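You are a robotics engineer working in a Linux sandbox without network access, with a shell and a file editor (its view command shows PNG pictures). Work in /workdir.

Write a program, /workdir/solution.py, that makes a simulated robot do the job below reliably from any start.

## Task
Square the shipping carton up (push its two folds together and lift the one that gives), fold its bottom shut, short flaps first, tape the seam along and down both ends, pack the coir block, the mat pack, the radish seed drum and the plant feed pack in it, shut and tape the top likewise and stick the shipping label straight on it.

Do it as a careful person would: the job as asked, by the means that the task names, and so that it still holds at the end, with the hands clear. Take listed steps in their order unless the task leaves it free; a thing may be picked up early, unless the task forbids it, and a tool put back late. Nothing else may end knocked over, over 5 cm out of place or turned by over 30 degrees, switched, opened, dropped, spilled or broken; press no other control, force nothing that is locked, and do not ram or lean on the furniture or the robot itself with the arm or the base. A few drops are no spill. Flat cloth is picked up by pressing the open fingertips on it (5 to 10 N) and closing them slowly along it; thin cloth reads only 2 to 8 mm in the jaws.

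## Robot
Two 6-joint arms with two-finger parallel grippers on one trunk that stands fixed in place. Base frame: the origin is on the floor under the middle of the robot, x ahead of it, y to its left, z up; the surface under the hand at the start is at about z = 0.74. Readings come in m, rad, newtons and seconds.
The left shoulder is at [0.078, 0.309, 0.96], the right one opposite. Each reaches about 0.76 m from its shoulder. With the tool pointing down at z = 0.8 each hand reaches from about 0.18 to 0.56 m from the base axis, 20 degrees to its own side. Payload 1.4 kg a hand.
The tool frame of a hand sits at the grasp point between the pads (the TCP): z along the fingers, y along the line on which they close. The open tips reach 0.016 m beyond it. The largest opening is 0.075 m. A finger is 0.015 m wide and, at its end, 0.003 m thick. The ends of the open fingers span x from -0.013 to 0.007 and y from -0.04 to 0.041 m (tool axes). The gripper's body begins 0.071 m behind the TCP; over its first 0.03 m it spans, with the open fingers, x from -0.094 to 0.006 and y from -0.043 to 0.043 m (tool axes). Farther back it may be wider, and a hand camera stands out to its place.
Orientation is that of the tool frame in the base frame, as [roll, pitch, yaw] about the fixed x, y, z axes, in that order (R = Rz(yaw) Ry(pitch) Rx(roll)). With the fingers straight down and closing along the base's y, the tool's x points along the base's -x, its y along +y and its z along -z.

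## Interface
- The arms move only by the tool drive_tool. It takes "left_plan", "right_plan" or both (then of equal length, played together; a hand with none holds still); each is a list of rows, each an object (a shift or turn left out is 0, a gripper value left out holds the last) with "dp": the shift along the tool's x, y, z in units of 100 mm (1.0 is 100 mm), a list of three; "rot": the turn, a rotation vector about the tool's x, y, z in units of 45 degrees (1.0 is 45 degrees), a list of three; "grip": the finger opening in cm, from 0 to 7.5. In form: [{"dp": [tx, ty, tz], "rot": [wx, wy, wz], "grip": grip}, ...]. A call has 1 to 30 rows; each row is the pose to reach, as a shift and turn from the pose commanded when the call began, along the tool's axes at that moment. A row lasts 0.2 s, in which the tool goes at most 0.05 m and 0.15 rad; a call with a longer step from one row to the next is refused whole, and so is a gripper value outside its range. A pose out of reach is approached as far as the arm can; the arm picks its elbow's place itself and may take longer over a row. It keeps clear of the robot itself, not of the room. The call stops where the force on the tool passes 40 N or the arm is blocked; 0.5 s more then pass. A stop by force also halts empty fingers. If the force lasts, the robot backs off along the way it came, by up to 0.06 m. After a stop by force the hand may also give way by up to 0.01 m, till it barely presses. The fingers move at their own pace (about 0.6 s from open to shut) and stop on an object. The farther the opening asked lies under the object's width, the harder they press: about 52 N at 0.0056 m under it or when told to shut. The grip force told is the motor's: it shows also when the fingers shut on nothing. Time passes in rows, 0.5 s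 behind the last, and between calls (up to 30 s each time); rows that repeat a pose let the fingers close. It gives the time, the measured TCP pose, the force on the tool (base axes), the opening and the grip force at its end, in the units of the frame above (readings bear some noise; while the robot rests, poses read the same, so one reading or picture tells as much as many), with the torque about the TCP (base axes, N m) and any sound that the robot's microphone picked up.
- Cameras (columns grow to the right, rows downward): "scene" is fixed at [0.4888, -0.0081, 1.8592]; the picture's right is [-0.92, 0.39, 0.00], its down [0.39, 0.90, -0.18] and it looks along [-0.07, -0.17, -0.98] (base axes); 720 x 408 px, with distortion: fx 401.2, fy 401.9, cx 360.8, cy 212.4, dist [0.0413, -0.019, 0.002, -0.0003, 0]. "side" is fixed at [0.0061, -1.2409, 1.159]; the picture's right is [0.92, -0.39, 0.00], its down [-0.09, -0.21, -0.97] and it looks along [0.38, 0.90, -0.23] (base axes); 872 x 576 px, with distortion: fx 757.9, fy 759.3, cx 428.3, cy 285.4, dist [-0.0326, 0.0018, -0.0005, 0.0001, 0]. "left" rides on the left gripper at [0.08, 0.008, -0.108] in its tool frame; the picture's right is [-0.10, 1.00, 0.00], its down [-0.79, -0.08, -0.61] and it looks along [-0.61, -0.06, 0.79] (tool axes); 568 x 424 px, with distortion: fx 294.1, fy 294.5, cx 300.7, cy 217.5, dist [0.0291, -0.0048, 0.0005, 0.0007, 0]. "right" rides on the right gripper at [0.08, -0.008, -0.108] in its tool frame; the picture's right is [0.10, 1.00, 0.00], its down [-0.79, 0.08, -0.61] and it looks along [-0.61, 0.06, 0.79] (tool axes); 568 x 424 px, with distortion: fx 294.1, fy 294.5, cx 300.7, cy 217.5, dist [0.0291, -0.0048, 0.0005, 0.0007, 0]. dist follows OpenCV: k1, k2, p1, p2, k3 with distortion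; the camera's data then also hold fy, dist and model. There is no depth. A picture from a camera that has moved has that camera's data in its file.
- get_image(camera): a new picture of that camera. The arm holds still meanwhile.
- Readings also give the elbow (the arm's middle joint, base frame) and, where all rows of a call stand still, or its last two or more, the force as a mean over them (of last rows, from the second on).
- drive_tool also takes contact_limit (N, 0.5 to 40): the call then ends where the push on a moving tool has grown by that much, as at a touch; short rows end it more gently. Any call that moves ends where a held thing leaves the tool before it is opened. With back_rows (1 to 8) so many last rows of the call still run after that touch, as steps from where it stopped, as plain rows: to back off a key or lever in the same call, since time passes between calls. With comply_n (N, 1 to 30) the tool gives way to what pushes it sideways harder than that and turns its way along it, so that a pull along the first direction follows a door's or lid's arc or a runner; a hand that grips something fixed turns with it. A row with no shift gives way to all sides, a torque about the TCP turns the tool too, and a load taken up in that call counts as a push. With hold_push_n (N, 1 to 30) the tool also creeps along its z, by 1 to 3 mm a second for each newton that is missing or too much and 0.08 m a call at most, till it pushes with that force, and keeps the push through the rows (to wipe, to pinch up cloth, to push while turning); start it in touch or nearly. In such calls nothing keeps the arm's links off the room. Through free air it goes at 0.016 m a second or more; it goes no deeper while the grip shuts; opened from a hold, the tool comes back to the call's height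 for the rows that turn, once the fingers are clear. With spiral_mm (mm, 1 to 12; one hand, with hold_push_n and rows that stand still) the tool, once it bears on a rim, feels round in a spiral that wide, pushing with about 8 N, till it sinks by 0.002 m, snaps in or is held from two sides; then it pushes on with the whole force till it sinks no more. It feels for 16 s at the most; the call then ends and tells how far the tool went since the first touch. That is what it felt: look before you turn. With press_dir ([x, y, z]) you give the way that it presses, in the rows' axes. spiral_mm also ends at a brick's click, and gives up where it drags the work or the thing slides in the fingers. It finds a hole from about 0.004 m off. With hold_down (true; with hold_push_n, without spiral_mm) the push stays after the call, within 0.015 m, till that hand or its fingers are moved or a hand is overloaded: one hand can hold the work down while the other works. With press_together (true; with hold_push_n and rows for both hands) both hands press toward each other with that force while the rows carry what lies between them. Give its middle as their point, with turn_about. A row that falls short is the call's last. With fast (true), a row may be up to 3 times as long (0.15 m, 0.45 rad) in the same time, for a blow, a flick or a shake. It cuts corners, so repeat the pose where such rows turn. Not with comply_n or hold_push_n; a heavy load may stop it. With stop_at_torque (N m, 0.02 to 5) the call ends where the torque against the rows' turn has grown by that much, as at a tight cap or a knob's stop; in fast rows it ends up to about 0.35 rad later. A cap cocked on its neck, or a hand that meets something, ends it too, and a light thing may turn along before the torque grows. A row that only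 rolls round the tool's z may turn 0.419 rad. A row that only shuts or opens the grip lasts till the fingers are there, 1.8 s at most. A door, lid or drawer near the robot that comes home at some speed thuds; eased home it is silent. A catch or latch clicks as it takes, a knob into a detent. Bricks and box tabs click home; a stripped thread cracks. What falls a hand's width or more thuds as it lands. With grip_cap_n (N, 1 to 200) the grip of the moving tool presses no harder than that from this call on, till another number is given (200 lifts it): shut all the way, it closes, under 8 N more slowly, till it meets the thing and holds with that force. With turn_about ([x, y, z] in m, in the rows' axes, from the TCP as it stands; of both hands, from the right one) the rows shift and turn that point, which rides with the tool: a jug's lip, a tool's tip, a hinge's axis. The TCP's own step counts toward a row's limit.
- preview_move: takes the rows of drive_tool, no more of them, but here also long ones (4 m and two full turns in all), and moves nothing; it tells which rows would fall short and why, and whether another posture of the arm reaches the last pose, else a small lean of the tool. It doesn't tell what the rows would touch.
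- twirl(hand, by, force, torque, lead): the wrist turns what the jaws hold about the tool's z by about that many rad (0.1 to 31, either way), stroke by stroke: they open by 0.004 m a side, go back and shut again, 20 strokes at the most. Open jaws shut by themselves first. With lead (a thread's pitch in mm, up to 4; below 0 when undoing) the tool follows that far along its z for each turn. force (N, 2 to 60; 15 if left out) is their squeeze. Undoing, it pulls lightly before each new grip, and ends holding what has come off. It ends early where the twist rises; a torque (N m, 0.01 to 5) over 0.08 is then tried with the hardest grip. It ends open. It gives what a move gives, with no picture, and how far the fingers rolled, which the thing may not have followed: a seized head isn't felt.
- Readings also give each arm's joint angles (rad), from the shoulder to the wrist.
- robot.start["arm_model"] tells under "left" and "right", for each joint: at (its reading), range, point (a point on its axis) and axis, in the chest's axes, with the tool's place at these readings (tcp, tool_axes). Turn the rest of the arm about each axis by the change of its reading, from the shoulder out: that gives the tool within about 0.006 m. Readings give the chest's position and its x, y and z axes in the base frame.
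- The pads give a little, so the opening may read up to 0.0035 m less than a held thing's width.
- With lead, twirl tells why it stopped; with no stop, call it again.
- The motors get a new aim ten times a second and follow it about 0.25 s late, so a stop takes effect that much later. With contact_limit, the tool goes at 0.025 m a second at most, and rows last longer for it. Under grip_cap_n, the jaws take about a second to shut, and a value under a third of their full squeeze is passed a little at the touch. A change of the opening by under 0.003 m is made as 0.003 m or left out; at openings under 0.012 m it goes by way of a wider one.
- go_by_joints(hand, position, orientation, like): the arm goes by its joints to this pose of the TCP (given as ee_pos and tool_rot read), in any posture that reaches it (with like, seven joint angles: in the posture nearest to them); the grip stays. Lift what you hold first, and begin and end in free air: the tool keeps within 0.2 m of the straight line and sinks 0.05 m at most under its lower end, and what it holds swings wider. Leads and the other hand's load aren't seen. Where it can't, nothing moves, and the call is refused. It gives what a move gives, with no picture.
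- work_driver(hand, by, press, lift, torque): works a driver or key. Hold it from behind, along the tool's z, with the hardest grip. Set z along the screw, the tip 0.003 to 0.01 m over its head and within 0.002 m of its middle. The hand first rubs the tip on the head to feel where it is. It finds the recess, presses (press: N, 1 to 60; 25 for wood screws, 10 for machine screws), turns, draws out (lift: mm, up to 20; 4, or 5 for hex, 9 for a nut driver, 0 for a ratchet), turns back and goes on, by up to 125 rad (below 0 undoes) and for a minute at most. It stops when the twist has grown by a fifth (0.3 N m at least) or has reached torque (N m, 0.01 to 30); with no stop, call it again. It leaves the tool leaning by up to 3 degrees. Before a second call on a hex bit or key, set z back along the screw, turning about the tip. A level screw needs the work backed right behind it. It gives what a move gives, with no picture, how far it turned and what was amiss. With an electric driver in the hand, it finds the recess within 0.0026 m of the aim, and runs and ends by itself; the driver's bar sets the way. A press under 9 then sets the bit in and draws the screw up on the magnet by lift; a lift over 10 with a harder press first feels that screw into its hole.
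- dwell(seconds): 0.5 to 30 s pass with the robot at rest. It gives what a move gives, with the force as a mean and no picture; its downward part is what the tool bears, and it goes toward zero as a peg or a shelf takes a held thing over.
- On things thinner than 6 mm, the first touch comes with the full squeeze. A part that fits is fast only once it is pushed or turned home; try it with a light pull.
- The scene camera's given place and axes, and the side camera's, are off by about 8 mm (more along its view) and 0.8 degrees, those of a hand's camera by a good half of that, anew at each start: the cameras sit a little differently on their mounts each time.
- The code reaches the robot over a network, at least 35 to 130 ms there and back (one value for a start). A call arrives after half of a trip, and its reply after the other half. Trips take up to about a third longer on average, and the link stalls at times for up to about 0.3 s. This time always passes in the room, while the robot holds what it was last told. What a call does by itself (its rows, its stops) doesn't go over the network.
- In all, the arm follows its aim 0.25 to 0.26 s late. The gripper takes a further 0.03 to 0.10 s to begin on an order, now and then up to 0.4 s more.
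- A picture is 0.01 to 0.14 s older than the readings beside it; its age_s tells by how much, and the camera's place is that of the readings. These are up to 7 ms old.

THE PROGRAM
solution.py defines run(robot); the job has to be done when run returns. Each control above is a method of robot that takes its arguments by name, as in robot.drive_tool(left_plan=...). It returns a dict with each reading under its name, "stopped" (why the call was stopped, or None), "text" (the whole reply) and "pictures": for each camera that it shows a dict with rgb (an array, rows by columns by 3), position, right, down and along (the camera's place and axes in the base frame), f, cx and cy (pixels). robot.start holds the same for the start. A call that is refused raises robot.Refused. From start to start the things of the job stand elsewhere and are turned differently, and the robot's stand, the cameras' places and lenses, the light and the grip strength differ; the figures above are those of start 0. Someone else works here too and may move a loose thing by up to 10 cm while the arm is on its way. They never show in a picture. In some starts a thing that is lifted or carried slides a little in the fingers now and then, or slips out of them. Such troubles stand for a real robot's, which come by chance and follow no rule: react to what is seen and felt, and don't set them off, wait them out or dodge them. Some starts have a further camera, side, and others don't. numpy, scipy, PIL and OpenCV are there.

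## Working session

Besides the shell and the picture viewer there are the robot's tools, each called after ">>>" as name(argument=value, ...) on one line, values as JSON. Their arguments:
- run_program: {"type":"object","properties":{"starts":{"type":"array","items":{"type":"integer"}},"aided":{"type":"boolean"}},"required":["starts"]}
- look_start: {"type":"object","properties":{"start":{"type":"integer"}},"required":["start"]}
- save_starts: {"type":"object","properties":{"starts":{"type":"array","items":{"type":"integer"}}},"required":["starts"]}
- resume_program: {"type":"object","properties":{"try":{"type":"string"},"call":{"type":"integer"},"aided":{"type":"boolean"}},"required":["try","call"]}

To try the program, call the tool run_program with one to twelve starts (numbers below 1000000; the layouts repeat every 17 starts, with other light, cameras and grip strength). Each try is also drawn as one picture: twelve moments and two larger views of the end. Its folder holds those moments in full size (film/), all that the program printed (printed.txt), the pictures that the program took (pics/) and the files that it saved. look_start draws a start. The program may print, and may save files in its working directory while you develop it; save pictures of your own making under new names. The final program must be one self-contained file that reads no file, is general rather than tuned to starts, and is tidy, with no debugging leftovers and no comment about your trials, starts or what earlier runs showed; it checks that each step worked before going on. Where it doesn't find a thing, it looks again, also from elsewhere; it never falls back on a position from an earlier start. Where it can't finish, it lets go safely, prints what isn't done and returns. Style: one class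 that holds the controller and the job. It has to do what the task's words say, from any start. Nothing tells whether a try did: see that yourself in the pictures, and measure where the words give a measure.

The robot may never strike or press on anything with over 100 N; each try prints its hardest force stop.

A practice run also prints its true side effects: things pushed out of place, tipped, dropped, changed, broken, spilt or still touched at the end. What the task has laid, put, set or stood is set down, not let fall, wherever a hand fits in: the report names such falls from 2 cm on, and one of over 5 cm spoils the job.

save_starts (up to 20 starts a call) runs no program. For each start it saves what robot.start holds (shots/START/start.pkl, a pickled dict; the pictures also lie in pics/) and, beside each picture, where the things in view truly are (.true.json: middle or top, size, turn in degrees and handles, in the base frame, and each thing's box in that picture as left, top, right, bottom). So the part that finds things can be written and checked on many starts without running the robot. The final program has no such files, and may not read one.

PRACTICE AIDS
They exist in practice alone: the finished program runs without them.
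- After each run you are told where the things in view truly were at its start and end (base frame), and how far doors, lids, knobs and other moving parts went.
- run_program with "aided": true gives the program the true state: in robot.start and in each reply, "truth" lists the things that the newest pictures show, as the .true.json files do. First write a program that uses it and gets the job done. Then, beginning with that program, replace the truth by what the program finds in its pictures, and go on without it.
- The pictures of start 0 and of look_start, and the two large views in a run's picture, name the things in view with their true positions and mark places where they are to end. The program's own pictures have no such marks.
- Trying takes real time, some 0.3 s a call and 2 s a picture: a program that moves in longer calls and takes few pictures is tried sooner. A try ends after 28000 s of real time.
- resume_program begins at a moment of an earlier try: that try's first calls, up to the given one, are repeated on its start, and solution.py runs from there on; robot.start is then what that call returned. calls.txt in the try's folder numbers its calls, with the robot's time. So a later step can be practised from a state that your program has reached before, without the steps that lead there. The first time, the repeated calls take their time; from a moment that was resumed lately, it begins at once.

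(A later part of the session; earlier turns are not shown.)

View /workdir/runs/103_start68/film.png

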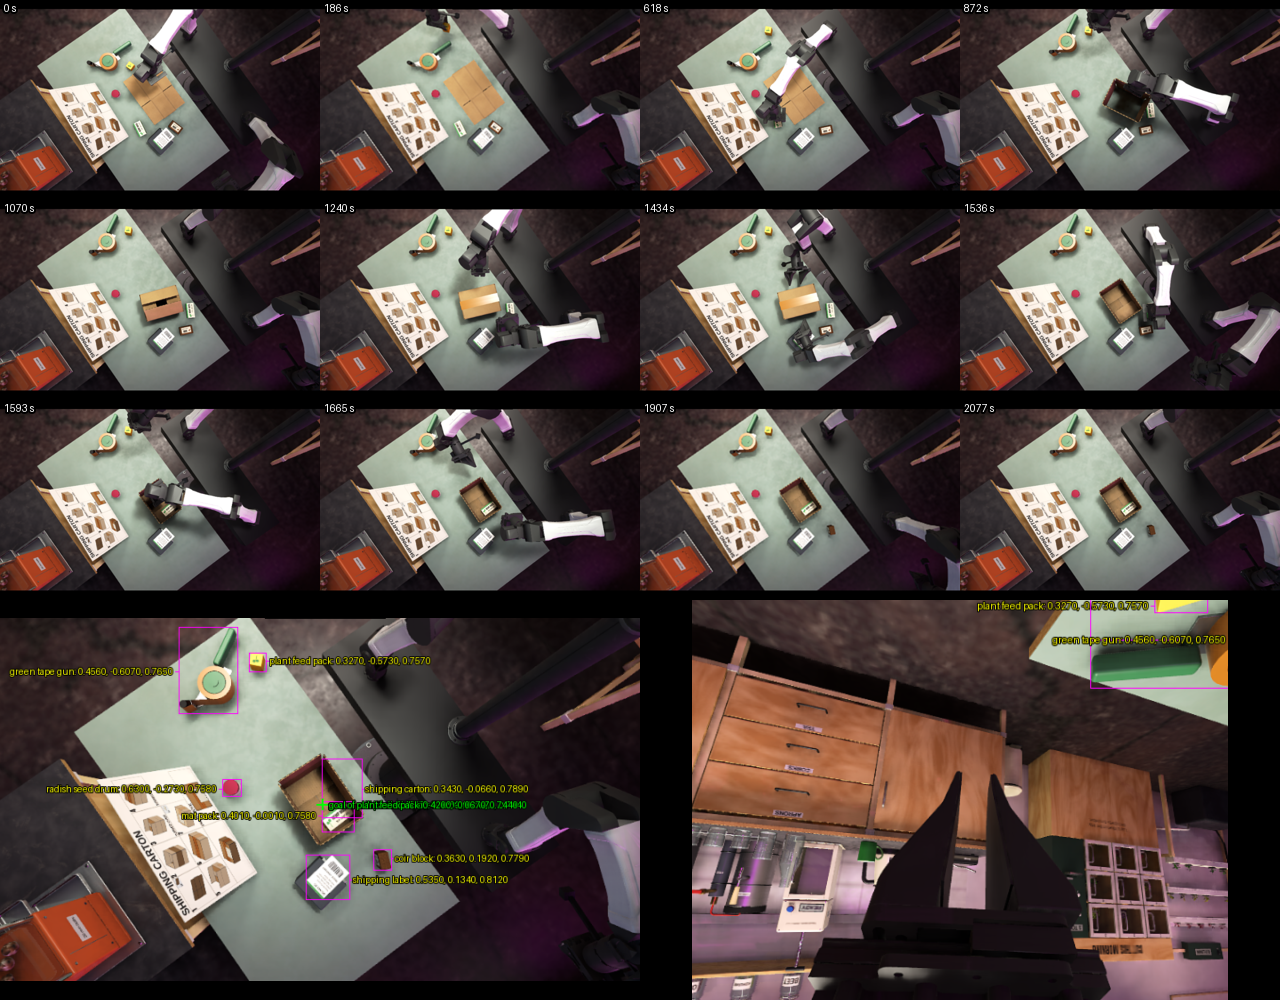

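```bash
cd /workdir; ./Q 103_start68 "packing the coir" | head -50; ./Q 103_start68 "packing the mat" | head -24
```

```text
>> packing the coir block
   slot [90.0,.0,5.0,12.0,.022,.025,1.0]
   slot [90.0,.0,-5.0,12.0,.028,.015,1.0]
   pack left 7.542 [7.5,.002,.12,.028]
748 R 312,-393,1035 e-3,2,1 r1 F4,1,4 g0
749 L 373,184,832 e-1,0,-3 r0 F0,-2,4 g75
   confirm coir .84/1.0 NO err 1,2,5 -0
753 L 365,190,773 e-1,-1,-2 r0 F0,-1,4 g75
754 L 365,193,774 e0,2,-1 r0 F-1,-1,-2 g75
755 L 365,193,775 e0,2,1 r0 F-3,0,0 g52
756 L 362,195,831 e-3,4,-4 r1 F0,-2,-5 g52 [3,-4,-6 t1]
757 L 387,-116,969 e-2,4,-5 r2 F-9,11,-7 g52 [-21,0,-23 t54] # b:91,90,90,90 t:-1,0,0,0 w90 [.349,-.064,.789] y92 t90 # b:91,90,90,90 t:-1,0,0,0 w90 [.349,-.065,.789] y92
   confirm .66/156 at 426,-61,792 y92 w91 90,90,90,90 -1,0,0,0 err 0,2,3 max 3
761 L 387,-116,861 e-1,4,-3 r1 F-7,9,-2 g52 [-20,1,-24 t59]
762 L 389,-120,866 e1,0,2 r0 F-11,13,-3 g52 [-19,1,-23 t59]
763 L 385,-127,823 e-3,-7,31 r2 F1,0,13 g56 [-21,6,-14 t59] # b:90,90,90,90 t:-1,0,0,0 w90 [.348,-.064,.789] y91 t90
764 L 387,-118,963 e-1,2,-10 r2 F-1,-1,-5 g52 [-30,4,-35 t62] # b:90,90,90,90 t:-1,0,0,0 w90 [.343,-.066,.789] y89 t90
TROUBLE the hand does not get down into the carton pack:1981 lower_in:1998
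765 L 386,-116,960 e-1,3,-3 r1 F-11,10,-6 g52 [-29,3,-32 t63]
766 L 389,-118,1038 e2,1,-11 r2 F1,-2,-4 g52 [-31,4,-34 t57]
767 L 363,193,829 e-3,1,4 r1 F5,-4,3 g52 [-31,-2,-30 t81]
768 L 378,187,795 e13,-4,20 r3 F-1,-1,19 g52 [-41,-1,2 t90]
769 L 378,187,792 e13,-5,18 r3 F-1,-1,19 g52 [-41,-1,5 t90]
770 L 358,195,765 e-8,3,-10 r2 F-1,-1,1 g75 [-19,-1,32 t90]
771 L 364,193,831 e-1,1,-4 r1 F-2,-1,-5 g75
772 L 362,195,828 e-2,2,-3 r1 F-4,1,3 g75 R 311,-393,1037 e-2,1,2 r1 F4,0,4 g0
773 R 311,-393,1037 e-2,2,2 r1 F0,0,0 g15
774 R 315,-395,1070 e3,0,-6 r1 F-4,2,-6 g15
775 R 313,-394,1033 e-3,1,-1 r0 F4,-2,5 g15
776 L 316,393,1024 e0,2,3 r1 F4,1,4 g75
777 L 354,110,971 e-1,2,-2 r1 F-8,2,-4 g0
778 R 339,-201,972 e0,-1,-3 r1 F-7,0,-2 g0
   guesses [.69,.69,.69,.69] .691
   carton .69/463 at 421,-65,796 y90 w91 90,90,90,90 -1,0,1,0 err 1,3,7 max 7
== 784 packing the coir block
   park True False [.396,-.663,.77] 30.834 .035 .0 .306 .052
>> packing the coir block
   slot [90.0,.0,5.0,12.0,.022,.028,1.0]
   slot [90.0,.0,.0,12.0,.015,.023,1.0]
   pack left 6.279 [6.3,.004,.11,.038]
785 R 315,-395,1034 e0,-1,-1 r0 F6,-1,4 g0
786 L 362,192,834 e0,-1,-1 r1 F1,0,4 g74
   confirm coir .63/1.0 NO err 4,-28,5 -84
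TROUBLE the coir block is not where it was pack:1980 pick:1837 confirm:1290
790 L 363,193,832 e-1,0,-2 r0 F-8,4,2 g74 R 315,-397,1035 e-1,-1,1 r0 F5,-1,4 g0
791 L 363,193,832 e0,0,-2 r0 F-6,3,2 g74
792 L 361,194,871 e-3,1,-3 r1 F0,0,-4 g74
793 L 358,196,869 e-3,2,-2 r1 F0,0,2 g74 R 314,-399,1035 e-1,-2,1 r1 F5,-1,4 g0
794 R 314,-399,1035 e-1,-1,1 r0 F0,1,-1 g15
795 R 316,-399,1071 e1,-2,-4 r1 F-3,3,-6 g15
>> packing the mat pack
   slot [90.0,.0,.0,-12.0,.028,.025,1.0]
   slot [90.0,.0,-5.0,-12.0,.028,.019,1.0]
   pack right 8.597 [6.7,.001,.36,.008]
722 L 316,391,1022 e0,1,2 r1 F5,0,5 g0
723 R 283,69,829 e0,-1,-2 r1 F-5,-9,1 g75
   confirm mat  1.00/1.0 err -5,-1,5 0
727 R 278,67,770 e-2,-3,0 r0 F2,0,4 g75
728 R 277,68,769 e-2,-2,-2 r1 F-4,-9,2 g75
729 R 277,69,769 e-2,-1,-2 r1 F-4,-7,1 g50
730 R 276,67,822 e-3,-3,-9 r1 F0,0,-5 g50 [-3,0,-4 t1]
731 R 386,4,973 e0,0,-1 r0 F-9,-5,-3 g49 [-1,-3,-3 t17]
   confirm .63/178 at 429,-57,795 y90 w91 90,90,90,90 -1,3,0,3 err 5,5,6 max 6
735 R 382,1,857 e-4,-3,-2 r1 F-2,-2,2 g49 [1,-4,-3 t15]
736 R 384,4,855 e-1,0,-4 r0 F-9,-7,-1 g49 [1,-5,-3 t15]
737 R 379,3,799 e-6,-1,6 r1 F1,-1,7 g49 [1,-4,-3 t16] # b:91,91,90,90 t:0,1,0,0 w90 [.346,-.061,.789] y90 t90
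738 R 379,3,798 e-7,-1,6 r2 F-1,-3,6 g60 [1,-6,-17 t1] # b:91,90,90,90 w90 [.347,-.061,.789] y90 t90
739 R 387,5,969 e1,1,-6 r1 F0,2,-3 g60 # b:91,90,90,90 w90 [.348,-.059,.789] y91 t90
740 R 334,-215,964 e-1,2,-4 r1 F7,-1,1 g0
741 L 342,100,967 e-5,2,-4 r1 F-8,4,-3 g0
   guesses [.63,.63,.63,.63,.05,.63,.63] .631
   carton .63/477 at 428,-58,793 y91 w91 90,90,90,90 1,0,0,0 err 3,1,4 max 4
== 747 packing the mat pack
   park True False [.396,-.663,.77] 30.834 .035 .0 .306 .052
```

```bash
cd /workdir; cat src/50_find.py; grep -n "SLOTS\|^GOODS" -A1 src/10_shapes.py | head -12
```

```text
    # ------------------------------------------------------------ finding the things

    def spot(self, name, views, reach=None, leeway=0.0):
        """Looks for a thing in pictures, anywhere or within reach of where it last was. Gives the best match and notes it, if it is sure."""
        known = self.things.get(name)
        others = [box for other, thing in (self.things | self.packed).items() if name not in (other, "carton") for box in solid(thing)]
        views = [changed(view, nearness=nearness(view, others)) for view in views]

        def allowed(p):
            on_table = self.inside_table(p) > -0.02 if self.table and name not in ("table", "leaflet") else p[:, 0] > 0
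            return on_table & (norm(p - known.p) < reach) if reach else on_table

        def match(size, looks, doubt=0.0):
            best = search(views, looks, self.table_z + {"gun": 0.029, "carton": 0.006}.get(name, 0),
                          allowed, range(-60, 61, 8) if name in ("table", "leaflet") else range(0, 360, 15))
            return changed(best, kind=name, size=size, score=best.score - doubt, angle=2, flaps={})

        tipped = fallen_looks(name) if name in GOODS and name in self.fallen else []
        found = max([match(GOODS.get(name), LOOKS[name])] + [match(*way, 0.1) for way in tipped], key=lambda best: best.score)
        found.sure = found.score > SURE[name] and found.seen > (0.2 if name in ("table", "leaflet") else 0.7)
        log('   spot', self.tell_spot(name, found, found.sure))
        if found.sure and name == "table":
            self.table = found
        elif found.sure and not (leeway and norm(found.p - known.p) < leeway):
            self.things[name] = found
        return found

    def spot_best(self, name, *sets, **options):
        return any(self.spot(name, views, **options).sure for views in sets)

    def hunt(self, name):
        """Looks for a thing from above, and with the hands' cameras at whatever is like it and all over the table."""
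        self.stow(*SIDE)
        views, seen = [self.look("scene")], []
        guess = self.things[name].p if name in self.things else vec(0.4, {"gun": -0.5, "feeder": 0.4}.get(name, 0), self.table_z)
        unseen = sorted((vec(*arm_foot(hand)[:2], self.table_z) + far * rot(Z, side * azimuth)[:, 0] for (hand, side), (far, azimuth)
                         in product(SIDE.items(), ((0.4, -40), (0.6, -20), (0.3, 0), (0.55, 15), (0.42, 40), (0.38, 70)))),
                        key=lambda point: -norm(point - guess)) + [guess]
        while unseen:
            found = self.spot(name, views if self.mounts["scene"].any() else views[-1:])
            checked = any(norm(found.p - point) < 0.1 for point in seen)
            if found.sure and (checked or name not in GOODS):
                return
            seen.append(found.p if seen and found.score > 0.55 and not checked else unseen.pop())
            hand = self.nearer_hand(seen[-1])
            with suppress(Trouble):
                self.stow(OTHER[hand])
                self.aim_camera(hand, seen[-1], -Z if self.in_carton(seen[-1]) else seen[-1] - arm_foot(hand) - 0.5 * Z, 0.38)
                views.append(self.look(hand))
        raise Trouble(f"the {name} is nowhere to be seen")

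    def in_carton(self, point):
        return bool(self.taped) and all(np.abs((point - self.lid().p) @ self.lid().R)[:2] < (LENGTH / 2, WIDTH / 2))

    @staticmethod
    def nearer_hand(point):
        return "left" if point[1] > 0 else "right"

    def reach_to(self, point):
        return norm((point - arm_foot(self.nearer_hand(point)))[:2])

    def survey(self):
        """Finds everything on the table, and calibrates arms and cameras on the flat carton."""
        self.stow(*SIDE)
        views = [self.first_view, self.look("scene")]
        for name in LOOKS:
            self.spot(name, views)
        if "carton" not in self.things:
            self.hunt("carton")
        for hand in SIDE:
            for way in self.survey_poses(hand, 12):
                with suppress(Trouble):
                    self.travel(**{hand: way})
                    views.append(self.look(hand))
            self.stow(hand)
        for _ in range(2):
            self.orient_flat_carton(views)
            fit = self.calibrate(views)
        log('   calibrated', fit)
        if fit < 0.6:
            raise Trouble("the pictures of the flat carton do not agree")
        missing = [name for name in LOOKS if name != "carton" and not self.spot_best(name, views[:2], views)]
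        for name in missing:
            self.things.pop(name, None)
            self.hunt(name)

    def orient_flat_carton(self, views):
        """The slit between the upper flaps lies off the middle, away from the fold that gives."""
        carton = self.things["carton"]
        slits = vec(*product(np.linspace(0.02, 0.04, 21), (-0.11, -0.09, -0.07, 0.07, 0.09, 0.11), (0.005,))).reshape(21, 6, 3)
        depth = np.zeros(2)
        for view, k in product(views, (0, 1)):
            pixels = project(view, carton.p + slits @ (carton.R @ rot(Z, 180 * k)).T)
            if sample(view.open, pixels).all() and (view.camera == "scene" or self.mounts[view.camera].any()):
                light = sample(view.tints[..., 0], pixels).mean(1)
                depth[k] += np.median(light) - light.min()
        log('   slit', depth)
        self.things["carton"] = changed(carton, R=carton.R @ rot(Z, 180 * (depth[0] > depth[1])))

    def fit_carton(self, views, guess, reaches):
        """Fits the carton's place, squareness and loose flaps to its outline. Its score is the share of the outline that shows."""
        loose = [(wall, end) for wall in WALLS for end in (-1, 1) if end not in self.taped and guess.angle > 5]
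        spread = np.r_[0.03, 0.03, 0.002, 15, 0.5 if self.taped or guess.angle < 5 else 15, [6] * len(loose)]
        others = [box for name, thing in self.things.items() if name != "carton" for box in solid(thing)]

        def model(x):
            carton = changed(guess, R=rot(Z, x[3]) @ guess.R, angle=guess.angle + x[4])
            low = min(plate.centre @ carton.R[2] - np.abs(carton.R[2] @ plate.axes) @ plate.half
                      for key, plate in carton_plates(carton).items() if key in WALLS or key in loose and abs(carton.R[2, 1]) > 0.5)
            carton.p = vec(*guess.p[:2], self.table_z - low + CARD * (bool(self.taped) and carton.R[2, 1] > 0.5)) + x[:3]
            carton.flaps = guess.flaps | {key: guess.flaps.get(key, 0) + turn for key, turn in zip(loose, x[5:])}
            return carton, placed(carton_plates(carton).values(), carton.p, carton.R)

        def misses(x):
            boxes = model(x)[1]
            return np.concatenate([((project(view, spots(boxes, which, local)) - found) * normal).sum(1)
                                   for view, which, local, found, normal in matches])

        x = np.zeros(len(spread))
        for reach in reaches:
            boxes, matches, count = model(x)[1], [], 1
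            for view in views:
                which, local, normal = outline(view, boxes)
                points = spots(boxes, which, local)
                pixels = project(view, points)
                offset, fall = find_steps(view, pixels, normal, reach if view.camera in SIDE else max(reach / 2.5, 3))
                shown = ~behind(view.p, points, others) & (sample(view.open, pixels + vec(-5, 0, 5)[:, None, None] * normal).min(0) > 0.5)
                good, count = shown & (fall > 0.18), count + shown.sum()
                matches.append((view, which[good], local[good], (pixels + offset[:, None] * normal)[good], normal[good]))
            x = improve(misses, x, spread, reach / 4, 0.15)
        return changed(model(x)[0], score=np.sum(np.abs(misses(x)) < 2) / count, count=count)

    def scan_flap(self, views, carton, key):
        """The angle at which the free edges of a flap show, if that is clearly another than the one assumed."""
        others = placed([plate for other, plate in carton_plates(carton).items() if other != key], carton.p, carton.R)
        places = np.vstack([np.linspace((-0.9, 1, 0), (0.9, 1, 0), 16), *[np.linspace((side, -0.2, 0), (side, 0.9, 0), 6) for side in (-1, 1)]])
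        assumed, angles, scores = carton.flaps[key], np.arange(-60, 96, 2), []
        for angle in angles:
            flap = placed([carton_plates(changed(carton, flaps={key: angle}))[key]], carton.p, carton.R)[0]
            points, along = flap.centre + places * (1, key[1], 1) * flap.half @ flap.axes.T, flap.axes.T[[0] * 16 + [1] * 12]
            weights = [sample(view.open, project(view, points)) * ~behind(view.p, points, others) for view in views]
            scores.append((np.sum(np.multiply(weights, [edginess(view, points, along) for view in views])) + 4) / (np.sum(weights) + 12))
        needed = max(np.max(scores, where=np.abs(angles - assumed) < 7, initial=0) + 0.12, 0.71 if assumed > 75 else 0.57)
        return angles[np.argmax(scores)] if max(scores) > needed else assumed

    def find_carton(self, views, before):
        """Finds the carton as the last step should have left it or, failing that, as it may be instead."""
        expected, reaches = self.things["carton"], (24, 14, 8, 5, 3)

        def anywhere(guess):
            points = np.vstack([lattice(plate._replace(half=plate.half * (0.93, 0.93, 0)), 3)[::3] for plate in carton_plates(guess).values()])
            found = search(views, [("card", points @ guess.R.T)], guess.p[2], lambda p: norm(p - guess.p) < (0.2 if best.score > 0.3 else 0.35), range(-90, 90, 10))
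            return self.fit_carton(views, changed(guess, p=found.p, R=found.R @ guess.R) if found.score else guess, reaches)

        best = self.fit_carton(views, expected, reaches)
        if best.score < 0.75:
            guesses = [expected, before]
            if abs(expected.R[2, 2]) > 0.5:
                guesses += [changed(expected, angle=angle, p=vec(*expected.p[:2], self.table_z + CARD + WIDTH / 2 * sin(angle))) for angle in (20, 40, 60)]
            fits = [best, self.fit_carton(views, before, reaches), *map(anywhere, guesses)]
            if max(fit.score for fit in fits) < 0.65:
                fits += [self.fit_carton(views, changed(guess, p=guess.p + vec(x, y, 0)), (50, 35, *reaches))
                         for guess, x, y in product((expected, before), *[(-0.06, 0, 0.06)] * 2)]
            log('   guesses', [round(fit.score, 2) for fit in fits[:7]], max(fit.score for fit in fits))
            best = max(fits, key=lambda fit: fit.score + 0.03 * (fit is fits[0]))
        end = round(best.R[2, 1])
        if end and end not in self.taped:
            flaps = best.flaps | {(wall, end): self.scan_flap(views, best, (wall, end)) for wall in WALLS}
            best = best if flaps == best.flaps else self.fit_carton(views, changed(best, flaps=flaps), reaches[2:])
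        log('   carton', self.tell_carton(best))
        if best.score < 0.45:
            raise Trouble("the carton is not to be made out")
        self.things["carton"] = best

    def watch(self, hand):
        self.aim_camera(hand, self.things["carton"].p, vec(0.4, -0.65 * SIDE[hand], -0.65), 0.36)

    def observe(self, before):
        """Looks at the carton from both sides and from above, and finds the loose things anew."""
        for hand in sorted(SIDE, key=lambda hand: self.aim(hand).p[2]):
            self.watch(hand)
        views = [self.look(camera) for camera in self.mounts]
        self.find_carton(views, before)
        for name in ("gun", *GOODS):
            if name in self.things:
                near = [view for view in views[:-1] if norm(view.p - self.things[name].p) < 0.5]
                self.spot_best(name, views[-1:], near + views[-1:], reach=0.16, leeway=0.025)
        if self.peeled:
            self.label = self.find_label(views)

    def confirm(self, name, *hands):
        """Just before hands meet a thing, looks whether it is still there."""
        known = self.things[name]
        if self.rehearsal:
            return known
        views = [self.look(camera) for camera in (*hands, "scene")]
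        if name == "carton":
            found = self.fit_carton(views, known, (10, 5, 3))
            log('   confirm', self.tell_carton(found))
            if found.count > 40 and (found.score < 0.35 or norm(found.p - known.p) > 0.01):
                raise Trouble("the carton has moved")
            return known
        found = trace(views[0], known) if name in GOODS else None
        log('   confirm', found and self.tell_spot(name, changed(found, seen=1), found.score > 0.85))
        if found and found.score > 0.85:
            self.things[name] = found
        elif not self.spot(name, views, 0.16).sure:
            self.tries[name] += 1
            if self.tries[name] % 2:
                self.missed = name
                raise Trouble(f"the {name} is not where it was")
        elif norm(self.things[name].p - known.p) > 0.02 or np.any(self.things[name].size != known.size):
            raise Trouble(f"the {name} has moved")
        return self.things[name]
8:GOODS = {"coir block": vec(0.085, 0.052, 0.032), "mat pack": vec(0.095, 0.05, 0.028),
9-         "radish seed drum": vec(0.05, 0.05, 0.044), "plant feed pack": vec(0.04, 0.04, 0.042)}
10:SLOTS = {"mat pack": (-0.066, -0.012), "coir block": (0.066, -0.015), "radish seed drum": (0, 0.028), "plant feed pack": (0, -0.034)}
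11-ROLL, ROLLER, ROLLER_RADIUS = vec(0.125, 0.026, 0), vec(0.234, -0.034, 0), 0.012
```

```bash
cd /workdir; cat > tl.py <<'E'
import re,sys,glob
for name in ('coir block','mat pack'):
  out=[]
  for d in sorted(sum([glob.glob(f'runs/{p}*') for p in sys.argv[1:]],[])):
    try: t=open(d+'/log.txt').read()
    except: continue
    for m in re.finditer(r">> packing the %s\n(.*?)\n(==|TROUBLE)"%name,t,re.S):
        b=m.group(1)
        if 'relocate' in b: continue
        s=re.findall(r'slot \[(.*?)\]',b); h=re.search(r'pack (\w+)',b)
        a=re.findall(r'e-?\d+,-?\d+,(-?\d+) r\d+ F\S+ g\d+ \[\S+ t(\d+)\]',b)
        if len(a)<5 or len(s)<2: continue
        off=s[h.group(1)=='right'].split(', ')[4]
        out.append(f"{d[14:]}:{float(off)*1000:.0f}/t{a[3][1]}>{a[4][1]}/h{a[4][0]}")
  print(name,' '.join(out))
E
python3 tl.py 097 098 099 103; grep -n "fallen_looks" -A16 src/25_looks.py | head -40
```

```text
coir block 18:28/t11>11/h1 34:28/t7>8/h23 36:28/t22>22/h16 37:15/t11>12/h21 38:15/t13>13/h2 41:28/t31>21/h17 47:15/t19>22/h12 48:15/t11>12/h20 50:28/t13>13/h-1 100:15/t11>15/h20 117:15/t11>13/h20 44:15/t12>11/h0 57:28/t12>12/h18 66:15/t11>13/h20 69:28/t11>11/h16 83:15/t12>12/h-2 103:28/t12>11/h3 108:28/t12>12/h9 120:28/t12>11/h3 125:28/t11>11/h1 51:15/t11>12/h15 53:28/t12>11/h7 54:28/t11>11/h3 55:28/t13>13/h7 56:28/t13>13/h7 86:28/t11>11/h4 91:28/t11>12/h3 58:28/t23>22/h11 59:28/t12>12/h2 60:28/t12>11/h7 61:28/t12>13/h9 62:22/t11>13/h11 63:28/t52>50/h28 64:28/t11>11/h2 65:22/t12>12/h3 67:28/t23>20/h7 68:22/t59>59/h31 70:28/t17>16/h5 71:28/t11>11/h1
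mat pack 18:15/t12>12/h20 34:28/t12>12/h23 35:28/t12>12/h19 36:28/t15>14/h18 37:28/t13>12/h20 38:28/t12>11/h19 41:15/t12>12/h21 47:28/t15>19/h20 48:28/t12>13/h14 50:28/t13>13/h20 100:15/t12>12/h24 117:28/t12>11/h18 44:28/t12>12/h19 57:15/t19>19/h24 66:28/t12>12/h20 69:15/t12>12/h20 83:15/t12>14/h10 103:15/t12>12/h10 108:28/t12>13/h9 120:28/t12>12/h9 125:28/t12>12/h8 51:28/t12>12/h1 53:28/t13>13/h10 54:28/t12>12/h9 55:15/t12>12/h10 56:22/t12>12/h10 86:28/t12>11/h7 91:28/t25>25/h14 58:22/t12>12/h11 59:28/t12>11/h5 60:28/t11>11/h12 61:22/t12>12/h10 62:28/t11>11/h16 63:28/t12>11/h4 64:28/t19>19/h10 65:28/t12>11/h7 67:15/t12>12/h7 68:28/t15>16/h6 70:15/t12>12/h8 71:28/t12>12/h8
50:def fallen_looks(name):
51-    """Size and looks of one of the goods, for each other way in which it may lie after a fall."""
52-    a, b, c = GOODS[name]
53-    if "drum" in name:
54-        ring, axle = circle(1, 0)[:13] @ rot(X, -90), a / 2 * Z
55-        return [(vec(a, c, b), [("red", axle + a / 2 * ring + 0.018 * Y), ("-red table", axle + a / 2 * ring - 0.006 * Y),
56-                                ("-red", axle + (a / 2 + 0.004) * ring + 0.028 * Y)])]
57-    body = {"coir block": "brown white", "mat pack": "green white", "plant feed pack": "yellow orange"}[name]
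58-    return [(size, [(body, rim(*size[:2] - 0.005, 0.004, size[2])), (body, rim(*size[:2] / 2, size[2])), ("-" + body, rim(*size[:2] + 0.012, size[2]))])
59-            for size in vec((a, b, c), (a, c, b), (b, c, a))]
60-
61-
62-def is_round(good):
63-    return "drum" in good.kind and good.size[0] == good.size[1]
64-
65-
66-def symmetry(good):
```

```bash
cd /workdir; ls runs/103_start63/mark_* | head -30 | tr '\n' ' '; grep "== " runs/103_start63/log.txt | head -2; cat > j_crush.py <<'E'
def _w(s):
    g = Packer.grasp
    for name in GOODS:
        try:
            hand = s.nearer_hand(s.things[name].p); s.stow(OTHER[hand]); good = s.things[name]
            s.pick(name, s.pinch(hand, name))
            for f in (20, 30):
                s.set_grip(hand, 0, f); s.wait(3); print(name, f, s.gap(hand), s.reading[hand + '_grasp_force'])
            s.put_down(hand, good)
        except Trouble as t: print(name, t); s.recover()
Packer.work_on = _w
E
sed -n 110,125p dev.py
```

```text
runs/103_start63/mark_120.pk runs/103_start63/mark_141.pk runs/103_start63/mark_162.pk runs/103_start63/mark_202.pk runs/103_start63/mark_223.pk runs/103_start63/mark_245.pk runs/103_start63/mark_271.pk runs/103_start63/mark_296.pk runs/103_start63/mark_321.pk runs/103_start63/mark_346.pk runs/103_start63/mark_368.pk runs/103_start63/mark_391.pk runs/103_start63/mark_464.pk runs/103_start63/mark_486.pk runs/103_start63/mark_508.pk runs/103_start63/mark_530.pk runs/103_start63/mark_556.pk runs/103_start63/mark_582.pk runs/103_start63/mark_608.pk runs/103_start63/mark_629.pk runs/103_start63/mark_655.pk runs/103_start63/mark_680.pk runs/103_start63/mark_702.pk runs/103_start63/mark_725.pk runs/103_start63/mark_78.pk runs/103_start63/mark_796.pk runs/103_start63/mark_817.pk runs/103_start63/mark_849.pk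 runs/103_start63/mark_99.pk == 78 cal
== 99 moving the coir block aside
            s.work_on(); s.stow(*SIDE)
        else:
            s = C(spy); s.keep(s.first_view); s.do_job()
        if s.label: log('DONE')
    except Exception as e:
        log('EXC', repr(e), Dev.where(0, e)); s.pic('side', 'scene')
    finally:
        log('real', round(time.time() - t0), 'cpu', round(time.process_time()), 'clock', s.reading['clock'])
```

```bash
cd /workdir; ./rs 103_start63 78; ./mk - st.py new.py j_crush.py
```

```text
/workdir/runs/103_start63 call 78
```

>>> resume_program(try="103_start63", call=78, aided=true)

```text
start 63: the program ran to its end; ended at 261 s after 70 calls; force stops 0; side effects: none; picture: runs/104_start63/film.png
truly, at the start (base frame, m): shipping carton middle [0.415, -0.01, 0.738], turned -89.0 degrees; coir block middle [0.475, 0.163, 0.752], turned -179.0 degrees; shipping carton inside top [0.371, -0.011, 0.815], turned -89.0 degrees; mat pack middle [0.62, 0.004, 0.75], turned 102.0 degrees; radish seed drum middle [0.506, -0.35, 0.758], turned 34.0 degrees; plant feed pack middle [0.653, -0.276, 0.757], turned 137.0 degrees; shipping label middle [0.408, 0.3, 0.811], turned -89.0 degrees; shipping carton back bottom flap middle [0.33, -0.162, 0.747], turned to 0.0 degrees (shut 90.0, open 0.0); shipping carton left bottom flap middle [0.33, 0.018, 0.744], turned to 0.0 degrees (shut 90.0, open 0.0); shipping carton right bottom flap middle [0.334, -0.192, 0.74], turned to -0.0 degrees (shut 90.0, open 0.0); shipping carton left wall middle [0.415, 0.02, 0.744], turned to 2.0 degrees (shut 90.0, open 0.0); shipping carton front bottom flap middle [0.326, -0.012, 0.738], turned to 0.0 degrees (shut 90.0, open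 0.0); shipping carton back wall middle [0.418, -0.16, 0.747], turned to 178.0 degrees (shut 90.0, open 0.0); label feeder middle [0.434, 0.3, 0.774], turned -89.0 degrees; shipping carton left top flap middle [0.499, 0.022, 0.744], turned to 0.0 degrees (shut 90.0, open 0.0); shipping carton back top flap middle [0.507, -0.158, 0.747], turned to 0.0 degrees (shut 90.0, open 0.0)
truly, at the end (base frame, m): shipping carton middle [0.415, -0.01, 0.738], turned -89.0 degrees; coir block middle [0.475, 0.167, 0.752], turned -178.0 degrees; shipping carton inside top [0.371, -0.011, 0.815], turned -89.0 degrees; mat pack middle [0.621, 0.01, 0.75], turned 97.0 degrees; radish seed drum middle [0.498, -0.35, 0.758], turned 33.0 degrees; plant feed pack middle [0.644, -0.272, 0.757], turned 136.0 degrees; shipping label middle [0.408, 0.3, 0.811], turned -89.0 degrees
truly, parts that move: shipping carton back bottom flap turns from 90 (shut) to 0 (open) degrees: 0 at the start, 0 to 0 on the way, 0 at the end; shipping carton left bottom flap turns from 90 (shut) to 0 (open) degrees: 0 at the start, 0 to 0 on the way, 0 at the end; shipping carton right bottom flap turns from 90 (shut) to 0 (open) degrees: -0 at the start, -0 to -0 on the way, -0 at the end; shipping carton left wall turns from 90 (shut) to 0 (open) degrees: 2 at the start, 2 to 2 on the way, 2 at the end; shipping carton front bottom flap turns from 90 (shut) to 0 (open) degrees: 0 at the start, 0 to 0 on the way, 0 at the end; shipping carton back wall turns from 90 (shut) to 0 (open) degrees: 178 at the start, 178 to 178 on the way, 178 at the end; shipping carton left top flap turns from 90 (shut) to 0 (open) degrees: 0 at the start, 0 to 0 on the way, 0 at the end; shipping carton back top flap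 turns from 90 (shut) to 0 (open) degrees: 0 at the start, 0 to 0 on the way, 0 at the end
coir block 20 0.0518 16.7
coir block 30 0.0515 28.4
mat pack 20 0.0507 16.1
mat pack 30 0.0496 26.0
radish seed drum 20 0.049 16.9
radish seed drum 30 0.049 28.9
plant feed pack 20 0.0389 16.3
plant feed pack 30 0.0386 26.5
```

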